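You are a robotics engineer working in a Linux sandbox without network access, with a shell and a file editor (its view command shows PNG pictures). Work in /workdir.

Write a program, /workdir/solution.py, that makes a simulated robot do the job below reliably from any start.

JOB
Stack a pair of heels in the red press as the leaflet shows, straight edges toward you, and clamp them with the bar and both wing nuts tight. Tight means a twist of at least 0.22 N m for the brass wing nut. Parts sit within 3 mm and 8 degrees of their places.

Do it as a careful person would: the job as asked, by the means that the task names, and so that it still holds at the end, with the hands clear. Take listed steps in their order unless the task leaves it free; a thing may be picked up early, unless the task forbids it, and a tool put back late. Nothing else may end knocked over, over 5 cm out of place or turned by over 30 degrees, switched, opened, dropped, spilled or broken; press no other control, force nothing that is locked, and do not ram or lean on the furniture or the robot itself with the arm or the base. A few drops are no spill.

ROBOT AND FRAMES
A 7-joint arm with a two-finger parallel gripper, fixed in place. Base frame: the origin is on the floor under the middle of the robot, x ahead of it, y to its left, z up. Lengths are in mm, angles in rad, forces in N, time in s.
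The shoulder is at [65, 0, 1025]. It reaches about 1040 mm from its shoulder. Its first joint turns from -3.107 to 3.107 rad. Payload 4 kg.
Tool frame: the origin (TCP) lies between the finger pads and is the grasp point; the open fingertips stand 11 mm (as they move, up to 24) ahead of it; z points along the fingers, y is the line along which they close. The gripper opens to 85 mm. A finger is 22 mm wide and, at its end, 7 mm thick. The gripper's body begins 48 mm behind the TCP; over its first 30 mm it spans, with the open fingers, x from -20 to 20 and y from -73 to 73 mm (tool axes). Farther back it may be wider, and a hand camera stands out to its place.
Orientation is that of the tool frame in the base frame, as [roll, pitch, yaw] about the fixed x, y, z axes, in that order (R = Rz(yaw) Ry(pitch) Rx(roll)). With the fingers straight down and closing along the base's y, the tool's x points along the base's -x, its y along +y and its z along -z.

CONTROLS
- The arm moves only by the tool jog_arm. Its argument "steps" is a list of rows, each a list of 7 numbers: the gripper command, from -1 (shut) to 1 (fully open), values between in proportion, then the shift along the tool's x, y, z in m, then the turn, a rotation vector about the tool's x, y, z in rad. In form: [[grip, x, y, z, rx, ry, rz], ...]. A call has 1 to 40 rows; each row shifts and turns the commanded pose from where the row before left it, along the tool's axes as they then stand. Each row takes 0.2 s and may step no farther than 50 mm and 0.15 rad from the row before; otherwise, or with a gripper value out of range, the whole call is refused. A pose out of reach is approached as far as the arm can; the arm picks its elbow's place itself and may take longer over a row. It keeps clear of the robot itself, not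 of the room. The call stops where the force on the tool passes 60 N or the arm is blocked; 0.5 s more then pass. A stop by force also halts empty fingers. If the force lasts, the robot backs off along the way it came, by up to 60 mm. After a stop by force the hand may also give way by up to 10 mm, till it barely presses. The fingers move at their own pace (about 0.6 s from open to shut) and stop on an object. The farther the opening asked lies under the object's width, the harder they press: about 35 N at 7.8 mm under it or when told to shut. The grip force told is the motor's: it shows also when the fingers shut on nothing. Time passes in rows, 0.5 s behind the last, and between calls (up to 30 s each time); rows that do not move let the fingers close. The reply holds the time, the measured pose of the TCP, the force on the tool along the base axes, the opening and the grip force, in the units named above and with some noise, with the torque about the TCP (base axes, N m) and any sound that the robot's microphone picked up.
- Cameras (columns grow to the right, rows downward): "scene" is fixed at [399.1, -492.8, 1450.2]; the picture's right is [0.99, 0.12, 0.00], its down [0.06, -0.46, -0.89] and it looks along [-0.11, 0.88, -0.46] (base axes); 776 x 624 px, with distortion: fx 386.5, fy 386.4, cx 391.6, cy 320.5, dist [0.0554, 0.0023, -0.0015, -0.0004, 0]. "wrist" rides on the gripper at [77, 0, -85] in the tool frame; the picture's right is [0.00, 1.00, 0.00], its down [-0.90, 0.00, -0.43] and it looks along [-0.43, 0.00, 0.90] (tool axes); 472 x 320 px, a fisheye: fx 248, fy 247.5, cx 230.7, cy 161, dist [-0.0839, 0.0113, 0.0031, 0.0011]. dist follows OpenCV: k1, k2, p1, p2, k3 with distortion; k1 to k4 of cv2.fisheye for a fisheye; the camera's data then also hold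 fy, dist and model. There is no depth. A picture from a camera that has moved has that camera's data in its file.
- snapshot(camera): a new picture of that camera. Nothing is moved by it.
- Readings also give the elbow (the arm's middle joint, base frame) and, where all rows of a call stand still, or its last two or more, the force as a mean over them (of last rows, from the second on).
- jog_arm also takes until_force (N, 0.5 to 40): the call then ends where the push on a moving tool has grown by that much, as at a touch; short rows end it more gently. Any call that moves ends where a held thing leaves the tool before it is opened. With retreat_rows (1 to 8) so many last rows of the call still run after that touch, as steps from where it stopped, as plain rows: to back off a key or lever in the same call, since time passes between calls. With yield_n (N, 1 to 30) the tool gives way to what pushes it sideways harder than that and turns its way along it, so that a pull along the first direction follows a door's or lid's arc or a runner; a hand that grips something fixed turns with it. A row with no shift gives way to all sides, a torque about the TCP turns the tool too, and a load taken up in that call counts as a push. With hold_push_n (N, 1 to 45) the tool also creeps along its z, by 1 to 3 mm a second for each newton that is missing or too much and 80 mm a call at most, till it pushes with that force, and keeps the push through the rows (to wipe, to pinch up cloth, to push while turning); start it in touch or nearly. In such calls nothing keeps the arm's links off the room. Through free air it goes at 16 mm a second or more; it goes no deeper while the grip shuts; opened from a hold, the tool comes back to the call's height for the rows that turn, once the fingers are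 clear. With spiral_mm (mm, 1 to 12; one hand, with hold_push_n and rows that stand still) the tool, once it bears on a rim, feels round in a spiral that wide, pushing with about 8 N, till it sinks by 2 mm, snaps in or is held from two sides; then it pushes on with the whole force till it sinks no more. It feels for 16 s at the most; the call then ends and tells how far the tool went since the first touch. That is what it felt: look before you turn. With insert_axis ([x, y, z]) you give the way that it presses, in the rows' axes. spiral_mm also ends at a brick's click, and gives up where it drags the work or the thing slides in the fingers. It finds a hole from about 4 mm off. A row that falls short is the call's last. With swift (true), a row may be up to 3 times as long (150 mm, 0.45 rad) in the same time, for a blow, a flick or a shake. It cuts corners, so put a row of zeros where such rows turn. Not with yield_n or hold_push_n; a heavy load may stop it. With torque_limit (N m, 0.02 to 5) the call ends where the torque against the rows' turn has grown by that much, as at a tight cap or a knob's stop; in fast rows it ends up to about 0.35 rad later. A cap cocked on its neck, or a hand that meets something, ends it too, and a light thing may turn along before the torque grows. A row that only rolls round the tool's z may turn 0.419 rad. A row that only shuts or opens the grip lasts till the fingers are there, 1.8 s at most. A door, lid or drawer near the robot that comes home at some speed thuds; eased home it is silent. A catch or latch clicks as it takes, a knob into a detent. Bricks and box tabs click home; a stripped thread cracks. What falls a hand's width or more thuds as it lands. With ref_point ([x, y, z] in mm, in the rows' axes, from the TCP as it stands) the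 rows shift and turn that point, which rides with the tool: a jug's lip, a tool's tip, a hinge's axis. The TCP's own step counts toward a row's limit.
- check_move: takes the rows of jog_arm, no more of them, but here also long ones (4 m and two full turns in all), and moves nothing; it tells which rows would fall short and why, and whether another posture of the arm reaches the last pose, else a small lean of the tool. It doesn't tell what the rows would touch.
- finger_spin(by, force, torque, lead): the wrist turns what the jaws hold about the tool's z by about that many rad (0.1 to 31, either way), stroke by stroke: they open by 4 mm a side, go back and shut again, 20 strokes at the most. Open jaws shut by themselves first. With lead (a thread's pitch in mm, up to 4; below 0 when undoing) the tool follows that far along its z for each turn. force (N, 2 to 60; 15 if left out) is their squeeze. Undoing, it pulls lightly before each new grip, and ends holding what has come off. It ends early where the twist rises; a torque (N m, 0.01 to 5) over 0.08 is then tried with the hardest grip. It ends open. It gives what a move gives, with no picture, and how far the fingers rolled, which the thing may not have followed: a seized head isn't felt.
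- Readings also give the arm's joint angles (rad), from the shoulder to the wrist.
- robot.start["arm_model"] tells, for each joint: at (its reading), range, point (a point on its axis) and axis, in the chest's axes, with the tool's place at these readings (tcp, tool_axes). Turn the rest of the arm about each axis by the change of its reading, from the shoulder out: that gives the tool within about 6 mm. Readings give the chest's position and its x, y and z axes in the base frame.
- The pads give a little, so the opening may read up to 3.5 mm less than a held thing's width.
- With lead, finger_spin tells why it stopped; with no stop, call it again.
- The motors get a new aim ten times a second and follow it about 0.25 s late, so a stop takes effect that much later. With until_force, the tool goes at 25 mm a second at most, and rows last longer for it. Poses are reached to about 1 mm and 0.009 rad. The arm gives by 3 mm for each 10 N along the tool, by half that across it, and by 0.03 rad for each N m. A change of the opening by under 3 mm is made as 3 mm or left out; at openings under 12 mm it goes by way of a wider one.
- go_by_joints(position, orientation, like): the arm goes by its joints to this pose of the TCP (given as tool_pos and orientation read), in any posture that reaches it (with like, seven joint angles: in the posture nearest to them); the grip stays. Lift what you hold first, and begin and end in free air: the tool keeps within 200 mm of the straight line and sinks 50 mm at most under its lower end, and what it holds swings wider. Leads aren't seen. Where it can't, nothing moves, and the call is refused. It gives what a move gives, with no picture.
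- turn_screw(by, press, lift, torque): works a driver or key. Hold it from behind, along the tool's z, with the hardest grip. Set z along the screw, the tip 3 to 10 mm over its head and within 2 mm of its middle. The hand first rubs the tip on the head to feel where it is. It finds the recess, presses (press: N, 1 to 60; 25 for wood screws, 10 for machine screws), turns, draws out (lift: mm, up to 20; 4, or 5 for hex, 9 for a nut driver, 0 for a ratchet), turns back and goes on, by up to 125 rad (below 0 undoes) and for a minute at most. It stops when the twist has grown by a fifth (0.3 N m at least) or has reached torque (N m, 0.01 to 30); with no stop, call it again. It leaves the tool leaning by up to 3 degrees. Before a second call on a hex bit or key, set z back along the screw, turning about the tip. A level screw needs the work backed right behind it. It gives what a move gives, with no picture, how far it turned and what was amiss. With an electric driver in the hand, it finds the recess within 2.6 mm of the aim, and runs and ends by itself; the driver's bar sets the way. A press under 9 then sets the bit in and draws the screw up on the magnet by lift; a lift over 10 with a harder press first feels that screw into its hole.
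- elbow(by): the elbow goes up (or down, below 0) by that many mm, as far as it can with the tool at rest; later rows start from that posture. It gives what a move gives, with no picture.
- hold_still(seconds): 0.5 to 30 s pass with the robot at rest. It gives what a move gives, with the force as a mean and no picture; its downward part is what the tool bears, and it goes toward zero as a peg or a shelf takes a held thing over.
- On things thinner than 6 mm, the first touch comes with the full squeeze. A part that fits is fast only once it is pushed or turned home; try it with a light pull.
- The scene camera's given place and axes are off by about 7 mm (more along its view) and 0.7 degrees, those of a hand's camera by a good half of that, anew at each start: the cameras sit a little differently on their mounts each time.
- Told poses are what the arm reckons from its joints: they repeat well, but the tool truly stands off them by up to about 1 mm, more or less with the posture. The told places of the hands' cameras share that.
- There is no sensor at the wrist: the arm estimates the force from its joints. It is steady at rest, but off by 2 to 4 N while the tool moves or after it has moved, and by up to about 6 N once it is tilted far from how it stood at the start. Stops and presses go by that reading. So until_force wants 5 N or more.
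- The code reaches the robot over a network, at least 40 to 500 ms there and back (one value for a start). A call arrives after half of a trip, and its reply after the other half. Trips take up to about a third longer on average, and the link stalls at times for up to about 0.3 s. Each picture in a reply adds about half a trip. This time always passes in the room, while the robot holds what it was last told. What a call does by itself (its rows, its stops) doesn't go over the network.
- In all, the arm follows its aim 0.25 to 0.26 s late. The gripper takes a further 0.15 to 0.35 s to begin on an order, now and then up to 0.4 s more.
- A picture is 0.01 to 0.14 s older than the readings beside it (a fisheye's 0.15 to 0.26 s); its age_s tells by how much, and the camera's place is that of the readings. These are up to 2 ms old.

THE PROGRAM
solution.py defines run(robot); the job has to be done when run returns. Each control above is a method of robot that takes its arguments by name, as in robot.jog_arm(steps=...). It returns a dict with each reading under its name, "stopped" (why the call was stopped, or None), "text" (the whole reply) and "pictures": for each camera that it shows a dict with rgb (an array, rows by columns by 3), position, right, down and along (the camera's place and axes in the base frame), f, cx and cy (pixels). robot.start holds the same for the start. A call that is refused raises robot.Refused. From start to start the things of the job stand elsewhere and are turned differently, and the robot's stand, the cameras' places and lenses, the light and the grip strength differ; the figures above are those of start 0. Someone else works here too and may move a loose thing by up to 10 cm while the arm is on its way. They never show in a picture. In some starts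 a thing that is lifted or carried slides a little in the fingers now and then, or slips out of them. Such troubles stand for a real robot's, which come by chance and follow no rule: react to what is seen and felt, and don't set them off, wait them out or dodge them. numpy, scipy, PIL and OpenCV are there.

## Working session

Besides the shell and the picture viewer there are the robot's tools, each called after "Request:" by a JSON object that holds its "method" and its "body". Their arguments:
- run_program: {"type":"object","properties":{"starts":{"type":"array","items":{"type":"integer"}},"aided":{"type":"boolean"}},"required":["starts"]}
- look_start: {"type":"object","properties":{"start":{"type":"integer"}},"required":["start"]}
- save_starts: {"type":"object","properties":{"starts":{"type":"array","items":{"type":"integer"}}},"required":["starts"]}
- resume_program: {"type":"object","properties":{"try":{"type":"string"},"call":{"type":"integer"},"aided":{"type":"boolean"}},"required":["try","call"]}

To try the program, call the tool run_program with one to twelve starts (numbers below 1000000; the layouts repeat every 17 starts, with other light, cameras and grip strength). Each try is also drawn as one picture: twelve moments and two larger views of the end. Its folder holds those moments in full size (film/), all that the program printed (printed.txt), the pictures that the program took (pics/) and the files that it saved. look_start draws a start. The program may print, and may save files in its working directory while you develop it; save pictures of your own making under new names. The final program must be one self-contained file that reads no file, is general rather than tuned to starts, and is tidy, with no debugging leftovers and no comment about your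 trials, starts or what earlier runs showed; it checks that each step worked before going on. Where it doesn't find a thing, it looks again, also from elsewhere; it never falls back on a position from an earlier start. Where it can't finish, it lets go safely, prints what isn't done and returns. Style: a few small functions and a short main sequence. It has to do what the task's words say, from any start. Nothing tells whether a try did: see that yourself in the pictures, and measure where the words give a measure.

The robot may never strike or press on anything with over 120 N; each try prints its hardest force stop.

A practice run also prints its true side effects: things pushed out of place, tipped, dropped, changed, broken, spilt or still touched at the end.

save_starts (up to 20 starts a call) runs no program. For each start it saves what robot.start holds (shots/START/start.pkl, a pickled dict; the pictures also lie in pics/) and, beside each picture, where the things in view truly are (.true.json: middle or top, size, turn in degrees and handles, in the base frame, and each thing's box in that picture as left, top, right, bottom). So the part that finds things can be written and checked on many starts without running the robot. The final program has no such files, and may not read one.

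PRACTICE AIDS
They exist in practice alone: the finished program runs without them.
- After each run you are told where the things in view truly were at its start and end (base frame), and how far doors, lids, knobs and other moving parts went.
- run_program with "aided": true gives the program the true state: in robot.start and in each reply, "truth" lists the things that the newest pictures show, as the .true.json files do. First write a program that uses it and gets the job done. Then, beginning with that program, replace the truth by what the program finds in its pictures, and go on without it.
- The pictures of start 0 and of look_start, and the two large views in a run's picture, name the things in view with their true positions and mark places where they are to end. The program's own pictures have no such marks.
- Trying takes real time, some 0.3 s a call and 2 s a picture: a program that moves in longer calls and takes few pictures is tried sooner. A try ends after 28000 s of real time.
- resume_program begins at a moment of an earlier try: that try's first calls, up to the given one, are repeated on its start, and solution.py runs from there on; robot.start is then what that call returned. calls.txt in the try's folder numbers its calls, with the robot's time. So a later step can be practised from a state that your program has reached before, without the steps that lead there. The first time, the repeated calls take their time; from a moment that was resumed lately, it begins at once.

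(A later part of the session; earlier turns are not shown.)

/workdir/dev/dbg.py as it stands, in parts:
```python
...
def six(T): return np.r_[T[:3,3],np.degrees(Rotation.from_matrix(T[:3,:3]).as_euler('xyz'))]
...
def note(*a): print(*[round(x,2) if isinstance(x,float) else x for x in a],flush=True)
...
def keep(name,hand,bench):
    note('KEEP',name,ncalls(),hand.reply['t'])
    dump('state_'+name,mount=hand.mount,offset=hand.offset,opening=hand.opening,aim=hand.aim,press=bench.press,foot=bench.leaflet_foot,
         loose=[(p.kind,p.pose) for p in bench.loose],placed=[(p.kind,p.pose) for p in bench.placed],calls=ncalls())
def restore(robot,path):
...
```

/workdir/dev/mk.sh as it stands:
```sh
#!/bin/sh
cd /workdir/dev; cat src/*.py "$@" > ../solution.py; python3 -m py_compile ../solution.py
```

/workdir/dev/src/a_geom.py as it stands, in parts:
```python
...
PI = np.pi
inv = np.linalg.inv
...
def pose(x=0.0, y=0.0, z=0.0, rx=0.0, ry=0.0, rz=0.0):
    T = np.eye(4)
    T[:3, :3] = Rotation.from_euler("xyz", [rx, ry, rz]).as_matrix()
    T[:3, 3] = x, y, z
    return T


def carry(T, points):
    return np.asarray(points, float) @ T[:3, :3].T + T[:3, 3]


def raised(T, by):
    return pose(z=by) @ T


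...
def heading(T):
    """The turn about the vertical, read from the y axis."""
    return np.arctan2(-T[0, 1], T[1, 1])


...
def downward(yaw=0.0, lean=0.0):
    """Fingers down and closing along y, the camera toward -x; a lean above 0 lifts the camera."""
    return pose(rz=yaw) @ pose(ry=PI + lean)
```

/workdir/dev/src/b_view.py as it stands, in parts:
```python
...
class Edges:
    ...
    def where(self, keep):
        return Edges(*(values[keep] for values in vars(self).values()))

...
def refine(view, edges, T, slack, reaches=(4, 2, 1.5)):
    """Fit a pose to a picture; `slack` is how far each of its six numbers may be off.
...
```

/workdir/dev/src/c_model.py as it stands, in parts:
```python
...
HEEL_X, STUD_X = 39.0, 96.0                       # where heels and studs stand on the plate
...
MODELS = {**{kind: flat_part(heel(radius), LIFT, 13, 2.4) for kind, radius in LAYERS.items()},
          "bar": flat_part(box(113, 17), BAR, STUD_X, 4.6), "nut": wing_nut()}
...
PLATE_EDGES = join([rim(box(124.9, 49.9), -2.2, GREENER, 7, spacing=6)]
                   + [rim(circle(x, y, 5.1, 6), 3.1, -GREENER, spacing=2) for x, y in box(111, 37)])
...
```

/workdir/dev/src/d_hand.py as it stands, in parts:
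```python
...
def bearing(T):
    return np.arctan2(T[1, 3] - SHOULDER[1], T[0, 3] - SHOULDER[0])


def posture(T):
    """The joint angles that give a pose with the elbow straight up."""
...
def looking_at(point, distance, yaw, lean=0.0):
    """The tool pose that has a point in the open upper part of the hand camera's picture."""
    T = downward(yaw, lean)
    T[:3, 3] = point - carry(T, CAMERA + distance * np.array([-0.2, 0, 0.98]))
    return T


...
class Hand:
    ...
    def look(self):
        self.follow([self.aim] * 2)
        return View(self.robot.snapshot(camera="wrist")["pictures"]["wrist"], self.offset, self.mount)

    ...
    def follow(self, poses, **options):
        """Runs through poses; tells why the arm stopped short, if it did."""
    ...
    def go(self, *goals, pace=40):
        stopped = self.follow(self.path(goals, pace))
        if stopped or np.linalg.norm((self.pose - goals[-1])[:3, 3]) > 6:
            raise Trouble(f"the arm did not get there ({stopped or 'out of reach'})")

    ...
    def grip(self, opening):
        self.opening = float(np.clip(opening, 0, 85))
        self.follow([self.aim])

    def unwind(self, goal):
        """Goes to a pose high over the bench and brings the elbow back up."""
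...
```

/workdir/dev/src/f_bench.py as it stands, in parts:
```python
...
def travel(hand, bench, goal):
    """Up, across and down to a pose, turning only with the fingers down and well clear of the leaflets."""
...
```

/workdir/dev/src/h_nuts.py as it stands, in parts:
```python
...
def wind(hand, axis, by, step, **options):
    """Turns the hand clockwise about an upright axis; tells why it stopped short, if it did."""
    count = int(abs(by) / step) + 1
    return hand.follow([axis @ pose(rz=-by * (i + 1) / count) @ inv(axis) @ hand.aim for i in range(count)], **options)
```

View /tmp/a.png

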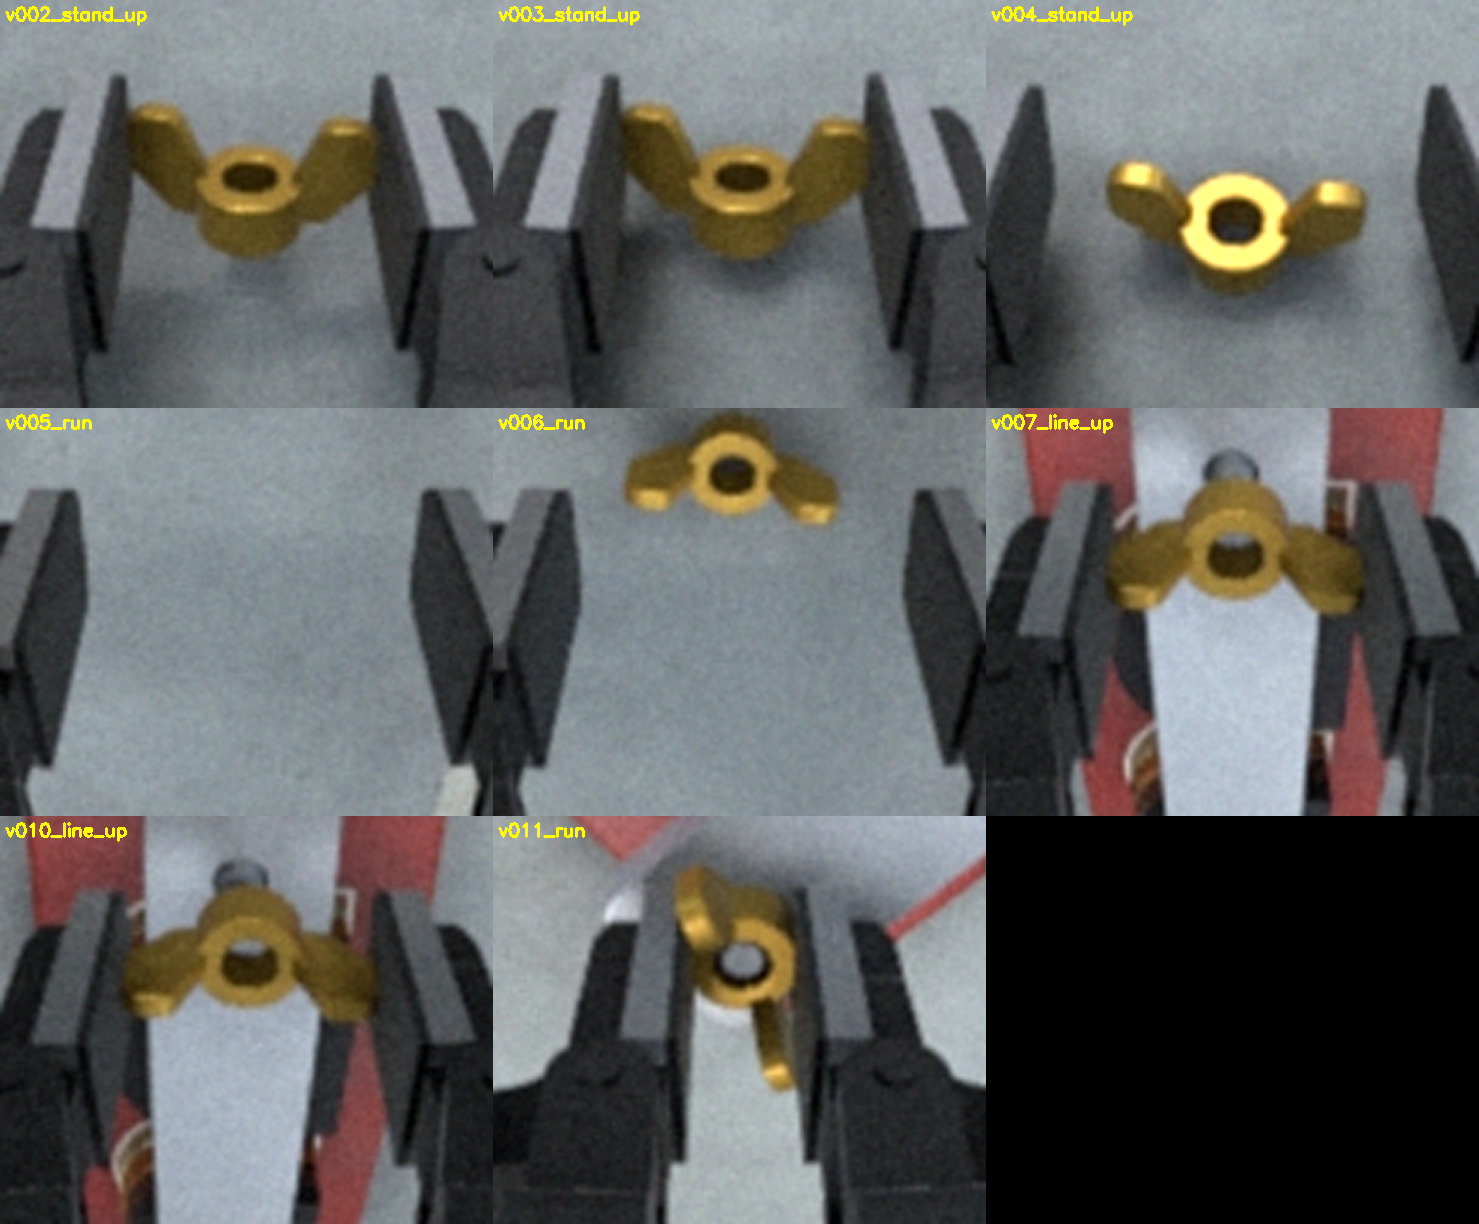

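```bash
cd /workdir/dev && cat > e17.py <<'E'

def run(robot):
    hand,bench=restore(robot,'022_start0/state_two'); press=bench.press
    def st(n):
        r=hand.reply; note(n,six(inv(press)@hand.pose)[[0,1,2,5]],'F',r['wrist_force'],r['torque'][2],r['finger_gap'],np.round(r['joint angles'],2)[[2,6]],(r['stopped'] or '')[:60],[l for l in r['text'].split('\n') if 'ound' in l])
    def at(side,yaw,up=0): return pose(*carry(press,[side*STUD_X,0,44+3.5+24.3+up]))@downward(yaw)
    def stroke(side,by=PI,step=.41,**o):
        y=heading(hand.pose); hand.grip(48)
        hand.follow([at(side,y)]); wind(hand,pose(*hand.aim[:3,3]),-PI,0.41); hand.grip(0)
        return wind(hand,pose(*hand.aim[:3,3]),by,step,**o) if by else None
    def see(side):
        hand.opening=60; hand.go(at(side,heading(press)+PI*(side>0),30)); v=hand.look()
        p,c=refine(v,PLATE_EDGES.where(side*PLATE_EDGES.points[:,0]>20),press,[2,2,1,.002,.002,.005])
        T,sh=max((refine(v,MODELS['nut'].edges,p@pose(side*STUD_X,0,46,rz=a),[.3,.3,3,0,0,.2]) for a in np.arange(0,PI,PI/10)),key=lambda f:f[1])
        note('see',side,round(c,2),round(sh,2),six(inv(p)@T)); return T
    def grab(side,T):
        y=min((heading(T)+k*PI for k in range(2)),key=lambda y:abs(posture(at(side,y))[6]+1.4))
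        hand.opening=48; hand.go(at(side,y,30)); hand.go(at(side,y)); st('at')
    hand.grip(48); hand.go(raised(hand.aim,60))
    home=looking_at(carry(bench.frame,[0,-40,0]),330,bearing(press)+PI,0.2); travel(hand,bench,home); hand.unwind(home)
    travel(hand,bench,at(1,heading(press)+PI,60)); see(1)
    travel(hand,bench,at(-1,heading(press),60)); T=see(-1); grab(-1,T)
    for i in range(3): stroke(-1); st(f'L{i}')
    hand.grip(48); hand.go(raised(hand.aim,30)); see(-1)
    travel(hand,bench,at(1,heading(press)+PI,60)); T=see(1); grab(1,T)
    keep('three',hand,bench)
    for k in range(5):
        stroke(1,0); st('grip')
        for i in range(6):
            s=wind(hand,pose(*hand.aim[:3,3]),PI/6,0.1); st(f't{k}.{i}')
            if s or abs(hand.reply['torque'][2])>.9: keep('four',hand,bench); hand.look(); return
E
./mk.sh dbg.py e17.py
```

```text
(no output)
```

Request:
{"method": "resume_program", "body": {"try": "022_start0", "call": 516}}

```text
start 0: the program ran to its end; ended at 968 s after 88 calls; force stops 1, the hardest at 60 N; side effects: heel nut0 is still touched; picture: runs/023_start0/film.png
truly, at the start (base frame, mm): cream heel lift middle [359.0, 610.0, 744.0], turned 32.0 degrees; cream heel lift middle [689.0, 320.0, 744.0], turned -67.0 degrees; orange heel lift middle [581.0, 270.0, 744.0], turned 87.0 degrees; orange heel lift middle [206.0, 557.0, 744.0], turned -143.0 degrees; brown heel lift middle [290.0, 518.0, 744.0], turned 142.0 degrees; brown heel lift middle [491.0, 234.0, 744.0], turned -126.0 degrees; black top piece middle [554.0, 471.0, 744.0], turned 30.0 degrees; black top piece middle [165.0, 683.0, 744.0], turned 61.0 degrees; press bar middle [222.0, 402.0, 746.0], turned 135.0 degrees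; brass wing nut middle [218.0, 740.0, 748.0], turned 147.0 degrees; brass wing nut middle [345.0, 302.0, 748.0], turned 51.0 degrees; red lasting pin middle [32.0, 736.0, 764.0], turned -45.0 degrees; red lasting pin middle [9.0, 759.0, 764.0], turned -45.0 degrees; red lasting pin middle [56.0, 761.0, 764.0], turned -45.0 degrees; red lasting pin middle [-14.0, 781.0, 764.0], turned -45.0 degrees; red lasting pin middle [34.0, 783.0, 764.0], turned -45.0 degrees
truly, at the end (base frame, mm): cream heel lift middle [408.0, 470.0, 756.0], turned -45.0 degrees; cream heel lift middle [463.0, 416.0, 756.0], turned -45.0 degrees; orange heel lift middle [408.0, 469.0, 764.0], turned -45.0 degrees; orange heel lift middle [463.0, 414.0, 764.0], turned -45.0 degrees; brown heel lift middle [406.0, 470.0, 772.0], turned -45.0 degrees; brown heel lift middle [462.0, 414.0, 772.0], turned -45.0 degrees; black top piece middle [406.0, 468.0, 780.0], turned -45.0 degrees; black top piece middle [461.0, 413.0, 780.0], turned -45.0 degrees; press bar middle [434.0, 440.0, 790.0], turned 135.0 degrees; brass wing nut middle [501.0, 373.0, 806.0], turned 30.0 degrees; brass wing nut middle [365.0, 508.0, 807.0], turned 31.0 degrees; heel leaflet middle [644.0, 628.0, 873.0], turned -46.0 degrees
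70.65 -109.18] F [-0.4, 0.6, 1.6] 0.04 16.8 [-1.16  2.25]  []
t0.0 [  96.02    0.05   70.55 -138.87] F [-0.7, 0.4, 2.3] 0.07 16.8 [-1.07  1.77]  []
t0.1 [  96.16   -0.09   70.45 -168.78] F [0.2, 0.0, 1.3] 0.07 16.8 [-0.98  1.29]  []
t0.2 [ 96.09  -0.3   70.35 160.91] F [-0.1, -2.9, 1.9] 0.04 16.8 [-0.89  0.8 ]  []
t0.3 [ 95.88  -0.37  70.25 130.77] F [0.3, -2.0, 1.8] 0.22 16.8 [-0.77  0.33]  []
t0.4 [ 95.88  -0.23  70.35 100.92] F [1.9, 0.1, -0.5] -0.03 16.8 [-0.67 -0.13]  []
t0.5 [95.74 -0.23 70.25 71.01] F [0.7, -0.4, -1.3] -0.01 16.8 [-0.54 -0.58]  []
grip [  95.66   -0.02   70.95 -108.61] F [1.3, 0.6, 2.3] 0.07 16.8 [-1.31  2.21]  []
t1.0 [  95.74   -0.09   70.85 -138.82] F [0.6, 0.8, 1.1] 0.08 16.8 [-1.24  1.7 ]  []
t1.1 [  95.81   -0.16   70.75 -168.61] F [0.2, 0.7, 1.5] 0.16 16.8 [-1.17  1.21]  []
t1.2 [ 96.09  -0.3   70.45 161.2 ] F [-0.2, 0.8, 1.7] 0.14 16.8 [-1.09  0.72]  []
t1.3 [ 95.95  -0.45  70.35 131.52] F [0.6, 0.1, 1.7] -0.02 16.8 [-1.    0.23]  []
t1.4 [ 95.88  -0.52  70.15 101.49] F [0.8, 1.0, 0.5] 0.06 16.8 [-0.9  -0.25]  []
t1.5 [95.74 -0.37 70.05 71.3 ] F [0.8, 0.3, -0.3] 0.13 16.8 [-0.8  -0.72]  []
grip [  95.81    0.12   70.95 -108.38] F [-0.6, 0.2, 0.9] 0.05 16.8 [-1.33  2.2 ]  []
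t2.0 [  95.95   -0.02   70.85 -138.19] F [-0.9, 0.5, 1.7] 0.09 16.8 [-1.27  1.7 ]  []
t2.1 [  96.09   -0.16   70.75 -168.49] F [-1.2, -1.0, 2.0] 0.03 16.8 [-1.19  1.2 ]  []
t2.2 [ 96.02  -0.23  70.75 161.6 ] F [0.9, -3.2, 3.0] 0.14 16.8 [-1.11  0.71]  []
t2.3 [ 95.81  -0.3   70.65 131.69] F [0.6, -1.8, 2.5] -0.02 16.8 [-1.02  0.23]  []
t2.4 [ 95.66  -0.45  70.45 101.49] F [0.3, -0.2, 1.7] 0.25 16.8 [-0.93 -0.26]  []
t2.5 [95.31 -0.52 70.25 71.7 ] F [-1.8, -0.3, 0.1] 0.03 16.8 [-0.83 -0.73]  []
grip [  95.81    0.26   70.75 -107.92] F [-1.0, -0.5, 0.7] 0.24 16.8 [-1.35  2.2 ]  []
t3.0 [  95.95    0.26   70.65 -138.07] F [0.8, -0.5, 1.1] 0.18 16.8 [-1.29  1.7 ]  []
t3.1 [  96.09    0.26   70.35 -167.98] F [-0.3, -3.0, 1.9] 0.05 16.8 [-1.22  1.2 ]  []
t3.2 [ 96.02   0.05  70.25 162.11] F [-0.3, -2.3, 1.5] 0.12 16.8 [-1.13  0.71]  []
t3.3 [ 95.88  -0.09  70.15 131.92] F [0.0, -2.6, 0.5] 0.14 16.8 [-1.05  0.22]  []
t3.4 [ 95.52   0.4   70.25 101.89] F [0.5, -0.6, 2.2] -0.07 16.8 [-0.97 -0.27]  []
t3.5 [95.66  0.12 70.55 73.59] F [1.2, 0.0, 0.5] 0.86 17.2 [-0.88 -0.72]  []
grip [  95.74   -0.09   70.95 -105.4 ] F [-1.0, 1.4, 3.2] 0.29 16.5 [-1.38  2.24]  []
t4.0 [  95.74   -0.23   70.85 -134.68] F [1.4, 0.3, 1.2] 0.96 17.2 [-1.32  1.75]  []
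KEEP four 602 966.7
```

```bash
cd /workdir/dev && head -n -18 ../runs/023_start0/printed.txt | cut -c1-160
```

```text
see 1 0.96 0.87 [95.88 -0.1  45.23  0.    0.   70.37]
see -1 0.99 0.77 [-95.84   0.04  45.73   0.     0.    72.76]
at [-96.32  -0.94  70.75  73.07] F [0.8, 0.0, 1.9] 0.1 47.9 [ 0.06 -0.51]  []
L0 [-96.03   0.47  70.45  73.13] F [2.4, 2.0, 1.6] 0.02 16.8 [1.06 0.03]  []
L1 [-96.24  -0.16  69.75  73.36] F [3.5, 0.5, 1.8] -0.02 16.8 [1.05 0.04]  []
L2 [-96.1    0.12  69.65  73.42] F [3.1, 2.1, 1.1] 0.09 16.8 [1.06 0.04]  []
see -1 0.99 0.76 [-95.85   0.05  44.01   0.     0.    75.11]
see 1 0.98 0.83 [95.85 -0.04 45.24  0.    0.   70.37]
at [95.59  0.62 71.55 70.67] F [-0.2, -0.2, 1.6] 0.03 47.9 [1.07 0.35]  []
KEEP three 557 878.6
grip [  95.88    0.19   70.65 -109.18] F [-0.4, 0.6, 1.6] 0.04 16.8 [-1.16  2.25]  []
t0.0 [  96.02    0.05   70.55 -138.87] F [-0.7, 0.4, 2.3] 0.07 16.8 [-1.07  1.77]  []
t0.1 [  96.16   -0.09   70.45 -168.78] F [0.2, 0.0, 1.3] 0.07 16.8 [-0.98  1.29]  []
t0.2 [ 96.09  -0.3   70.35 160.91] F [-0.1, -2.9, 1.9] 0.04 16.8 [-0.89  0.8 ]  []
t0.3 [ 95.88  -0.37  70.25 130.77] F [0.3, -2.0, 1.8] 0.22 16.8 [-0.77  0.33]  []
t0.4 [ 95.88  -0.23  70.35 100.92] F [1.9, 0.1, -0.5] -0.03 16.8 [-0.67 -0.13]  []
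t0.5 [95.74 -0.23 70.25 71.01] F [0.7, -0.4, -1.3] -0.01 16.8 [-0.54 -0.58]  []
grip [  95.66   -0.02   70.95 -108.61] F [1.3, 0.6, 2.3] 0.07 16.8 [-1.31  2.21]  []
t1.0 [  95.74   -0.09   70.85 -138.82] F [0.6, 0.8, 1.1] 0.08 16.8 [-1.24  1.7 ]  []
t1.1 [  95.81   -0.16   70.75 -168.61] F [0.2, 0.7, 1.5] 0.16 16.8 [-1.17  1.21]  []
t1.2 [ 96.09  -0.3   70.45 161.2 ] F [-0.2, 0.8, 1.7] 0.14 16.8 [-1.09  0.72]  []
t1.3 [ 95.95  -0.45  70.35 131.52] F [0.6, 0.1, 1.7] -0.02 16.8 [-1.    0.23]  []
t1.4 [ 95.88  -0.52  70.15 101.49] F [0.8, 1.0, 0.5] 0.06 16.8 [-0.9  -0.25]  []
```

```bash
cd /workdir/dev && cat > e18.py <<'E'

def run(robot):
    hand,bench=restore(robot,'023_start0/state_four'); press=bench.press
    def st(n):
        r=hand.reply; note(n,round(six(inv(press)@hand.pose)[5],1),'Fz',r['wrist_force'][2],'T',r['torque'][2],r['finger_gap'],(r['stopped'] or '')[:60],[l for l in r['text'].split('\n') if 'ound' in l or 'crack' in l])
    def at(side,yaw,up=0): return pose(*carry(press,[side*STUD_X,0,44+2.5+24.3+up]))@downward(yaw)
    def see(side):
        hand.opening=60; travel(hand,bench,at(side,heading(press)+PI*(side>0),30)); v=hand.look()
        p,c=refine(v,PLATE_EDGES.where(side*PLATE_EDGES.points[:,0]>20),press,[2,2,1,.002,.002,.005])
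        T,sh=max((refine(v,MODELS['nut'].edges,p@pose(side*STUD_X,0,44,rz=a),[.3,.3,3,0,0,.2]) for a in np.arange(0,PI,PI/10)),key=lambda f:f[1])
        note('see',side,round(c,2),round(sh,2),six(inv(p)@T)); return p@inv(p)@T
    def grab(side,T,q):
        y=min((heading(T)+k*PI for k in range(2)),key=lambda y:abs(posture(at(side,y))[6]-q))
        hand.opening=48; hand.go(at(side,y,30)); hand.go(at(side,y)); hand.grip(0); st('at')
    def away():
        hand.grip(48); hand.go(raised(hand.aim,60))
    def steps(n,by,lim):
        for i in range(n):
            s=wind(hand,pose(*hand.aim[:3,3]),by,0.07); hand.follow([hand.aim]*3); st(f't{i}')
            if s or abs(hand.reply['torque'][2])>lim: break
    away()
    home=looking_at(carry(bench.frame,[0,-40,0]),330,bearing(press)+PI,0.2); travel(hand,bench,home); hand.unwind(home)
    see(1); T=see(-1); grab(-1,T,1.2); steps(24,0.17,0.7); away(); see(-1)
    T=see(1); grab(1,T,0); steps(9,-0.1,9); note('again'); steps(22,0.15,2.0); away(); see(1)
E
./mk.sh dbg.py e18.py
```

```text
(no output)
```

Request:
{"method": "resume_program", "body": {"try": "023_start0", "call": 602}}

```text
start 0: the program ran to its end; ended at 1148 s after 130 calls; force stops 0; side effects: none; picture: runs/024_start0/film.png
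truly, at the start (base frame, mm): cream heel lift middle [359.0, 610.0, 744.0], turned 32.0 degrees; cream heel lift middle [689.0, 320.0, 744.0], turned -67.0 degrees; orange heel lift middle [581.0, 270.0, 744.0], turned 87.0 degrees; orange heel lift middle [206.0, 557.0, 744.0], turned -143.0 degrees; brown heel lift middle [290.0, 518.0, 744.0], turned 142.0 degrees; brown heel lift middle [491.0, 234.0, 744.0], turned -126.0 degrees; black top piece middle [554.0, 471.0, 744.0], turned 30.0 degrees; black top piece middle [165.0, 683.0, 744.0], turned 61.0 degrees; press bar middle [222.0, 402.0, 746.0], turned 135.0 degrees; brass wing nut middle [218.0, 740.0, 748.0], turned 147.0 degrees; brass wing nut middle [345.0, 302.0, 748.0], turned 51.0 degrees; red lasting pin middle [32.0, 736.0, 764.0], turned -45.0 degrees; red lasting pin middle [9.0, 759.0, 764.0], turned -45.0 degrees; red lasting pin middle [56.0, 761.0, 764.0], turned -45.0 degrees; red lasting pin middle [-14.0, 781.0, 764.0], turned -45.0 degrees; red lasting pin middle [34.0, 783.0, 764.0], turned -45.0 degrees
truly, at the end (base frame, mm): cream heel lift middle [408.0, 470.0, 756.0], turned -45.0 degrees; cream heel lift middle [463.0, 416.0, 756.0], turned -45.0 degrees; orange heel lift middle [408.0, 469.0, 764.0], turned -45.0 degrees; orange heel lift middle [463.0, 414.0, 764.0], turned -45.0 degrees; brown heel lift middle [406.0, 470.0, 772.0], turned -45.0 degrees; brown heel lift middle [462.0, 414.0, 772.0], turned -45.0 degrees; black top piece middle [406.0, 468.0, 780.0], turned -45.0 degrees; black top piece middle [461.0, 413.0, 780.0], turned -45.0 degrees; press bar middle [434.0, 440.0, 790.0], turned 135.0 degrees; brass wing nut middle [501.0, 373.0, 806.0], turned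 34.0 degrees; brass wing nut middle [365.0, 508.0, 806.0], turned -141.0 degrees; heel leaflet middle [644.0, 628.0, 873.0], turned -46.0 degrees
see 1 0.98 0.91 [95.92 -0.02 42.86  0.    0.   75.34]
see -1 0.99 0.79 [-95.79   0.04  43.89   0.     0.    76.33]
at -103.7 Fz 1.3 T 0.05 16.8  []
t0 -113.4 Fz 1.0 T -0.02 16.8  []
t1 -123.2 Fz 1.4 T 0.09 15.8  []
t2 -132.6 Fz 1.5 T 0.17 15.8  []
t3 -142.3 Fz 2.0 T 0.23 15.8  []
t4 -152.1 Fz 1.5 T 0.15 15.8  []
t5 -161.7 Fz 1.1 T 0.32 15.8  []
t6 -171.4 Fz 0.9 T 0.23 15.8  []
t7 178.9 Fz 1.2 T 0.11 15.8  []
t8 169.0 Fz 1.9 T 0.3 15.8  []
t9 159.1 Fz 3.2 T 0.4 15.8  []
t10 149.7 Fz 0.9 T 0.2 15.8  []
t11 140.1 Fz 0.0 T 0.27 15.8  []
t12 130.1 Fz 0.2 T 0.46 15.8  []
t13 120.4 Fz 0.4 T 0.43 16.5  []
t14 110.8 Fz 1.1 T 0.57 16.5  []
t15 100.9 Fz 2.2 T 0.46 16.5  []
t16 91.1 Fz 1.5 T 0.27 16.5  []
t17 81.4 Fz 0.9 T 0.47 16.5  []
t18 71.9 Fz 0.1 T 0.32 16.5  []
t19 62.2 Fz -4.6 T 0.44 16.5  []
t20 53.0 Fz 0.8 T 0.91 17.2  []
see -1 0.99 0.77 [-95.83   0.08  43.59   0.     0.    83.93]
see 1 0.98 0.87 [95.86 -0.07 42.86  0.    0.   75.49]
at 75.4 Fz 0.8 T 0.06 16.8  []
t0 81.3 Fz 0.9 T 0.09 16.8  []
t1 87.0 Fz 0.8 T 0.17 16.5  []
t2 92.7 Fz 1.5 T 0.37 15.8  []
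t3 98.3 Fz 0.9 T -0.05 15.5  []
t4 103.6 Fz 1.2 T -0.26 15.8  []
t5 108.3 Fz 2.5 T -0.58 17.2  []
t6 113.7 Fz 1.0 T -0.88 18.8  []
t7 119.6 Fz 0.7 T -0.98 20.5  []
t8 125.0 Fz 1.1 T -0.87 22.1  []
again
t0 117.3 Fz 1.2 T -0.48 16.8  []
t1 109.9 Fz 1.6 T 0.24 15.5  []
t2 101.7 Fz 1.0 T 0.28 16.5  []
t3 92.8 Fz 2.8 T 0.23 16.8  []
t4 83.9 Fz 1.8 T 0.06 16.8  []
t5 75.4 Fz 2.1 T 0.04 16.5  []
t6 66.9 Fz 0.9 T 0.06 15.8  []
t7 59.1 Fz 1.7 T 0.73 16.5  []
t8 51.4 Fz 1.9 T 1.09 19.5  []
t9 43.2 Fz 2.1 T 1.37 23.1  []
t10 35.1 Fz 1.8 T 1.45 26.7  []
t11 24.3 Fz 1.2 T 0.61 24.8  []
t12 16.0 Fz 1.0 T 0.7 25.7  []
t13 6.9 Fz 1.5 T 0.31 26.4  []
t14 -2.1 Fz 2.5 T 0.36 26.7  []
t15 -10.5 Fz 2.2 T 0.34 26.4  []
t16 -19.8 Fz 3.9 T 0.45 13.5  []
t17 -28.6 Fz 3.0 T 0.11 0.0  []
t18 -37.3 Fz 4.0 T 0.31 0.0  []
t19 -45.8 Fz 3.2 T 0.13 0.0  []
see 1 0.99 0.87 [95.83 -0.08 43.13  0.    0.   79.11]
```

```bash
cd /workdir/dev && head -n 32 ../runs/024_start0/printed.txt | cut -c1-160
```

```text
see 1 0.98 0.91 [95.92 -0.02 42.86  0.    0.   75.34]
see -1 0.99 0.79 [-95.79   0.04  43.89   0.     0.    76.33]
at -103.7 Fz 1.3 T 0.05 16.8  []
t0 -113.4 Fz 1.0 T -0.02 16.8  []
t1 -123.2 Fz 1.4 T 0.09 15.8  []
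t2 -132.6 Fz 1.5 T 0.17 15.8  []
t3 -142.3 Fz 2.0 T 0.23 15.8  []
t4 -152.1 Fz 1.5 T 0.15 15.8  []
t5 -161.7 Fz 1.1 T 0.32 15.8  []
t6 -171.4 Fz 0.9 T 0.23 15.8  []
t7 178.9 Fz 1.2 T 0.11 15.8  []
t8 169.0 Fz 1.9 T 0.3 15.8  []
t9 159.1 Fz 3.2 T 0.4 15.8  []
t10 149.7 Fz 0.9 T 0.2 15.8  []
t11 140.1 Fz 0.0 T 0.27 15.8  []
t12 130.1 Fz 0.2 T 0.46 15.8  []
t13 120.4 Fz 0.4 T 0.43 16.5  []
t14 110.8 Fz 1.1 T 0.57 16.5  []
t15 100.9 Fz 2.2 T 0.46 16.5  []
t16 91.1 Fz 1.5 T 0.27 16.5  []
t17 81.4 Fz 0.9 T 0.47 16.5  []
t18 71.9 Fz 0.1 T 0.32 16.5  []
t19 62.2 Fz -4.6 T 0.44 16.5  []
t20 53.0 Fz 0.8 T 0.91 17.2  []
see -1 0.99 0.77 [-95.83   0.08  43.59   0.     0.    83.93]
see 1 0.98 0.87 [95.86 -0.07 42.86  0.    0.   75.49]
at 75.4 Fz 0.8 T 0.06 16.8  []
t0 81.3 Fz 0.9 T 0.09 16.8  []
t1 87.0 Fz 0.8 T 0.17 16.5  []
t2 92.7 Fz 1.5 T 0.37 15.8  []
t3 98.3 Fz 0.9 T -0.05 15.5  []
t4 103.6 Fz 1.2 T -0.26 15.8  []
```

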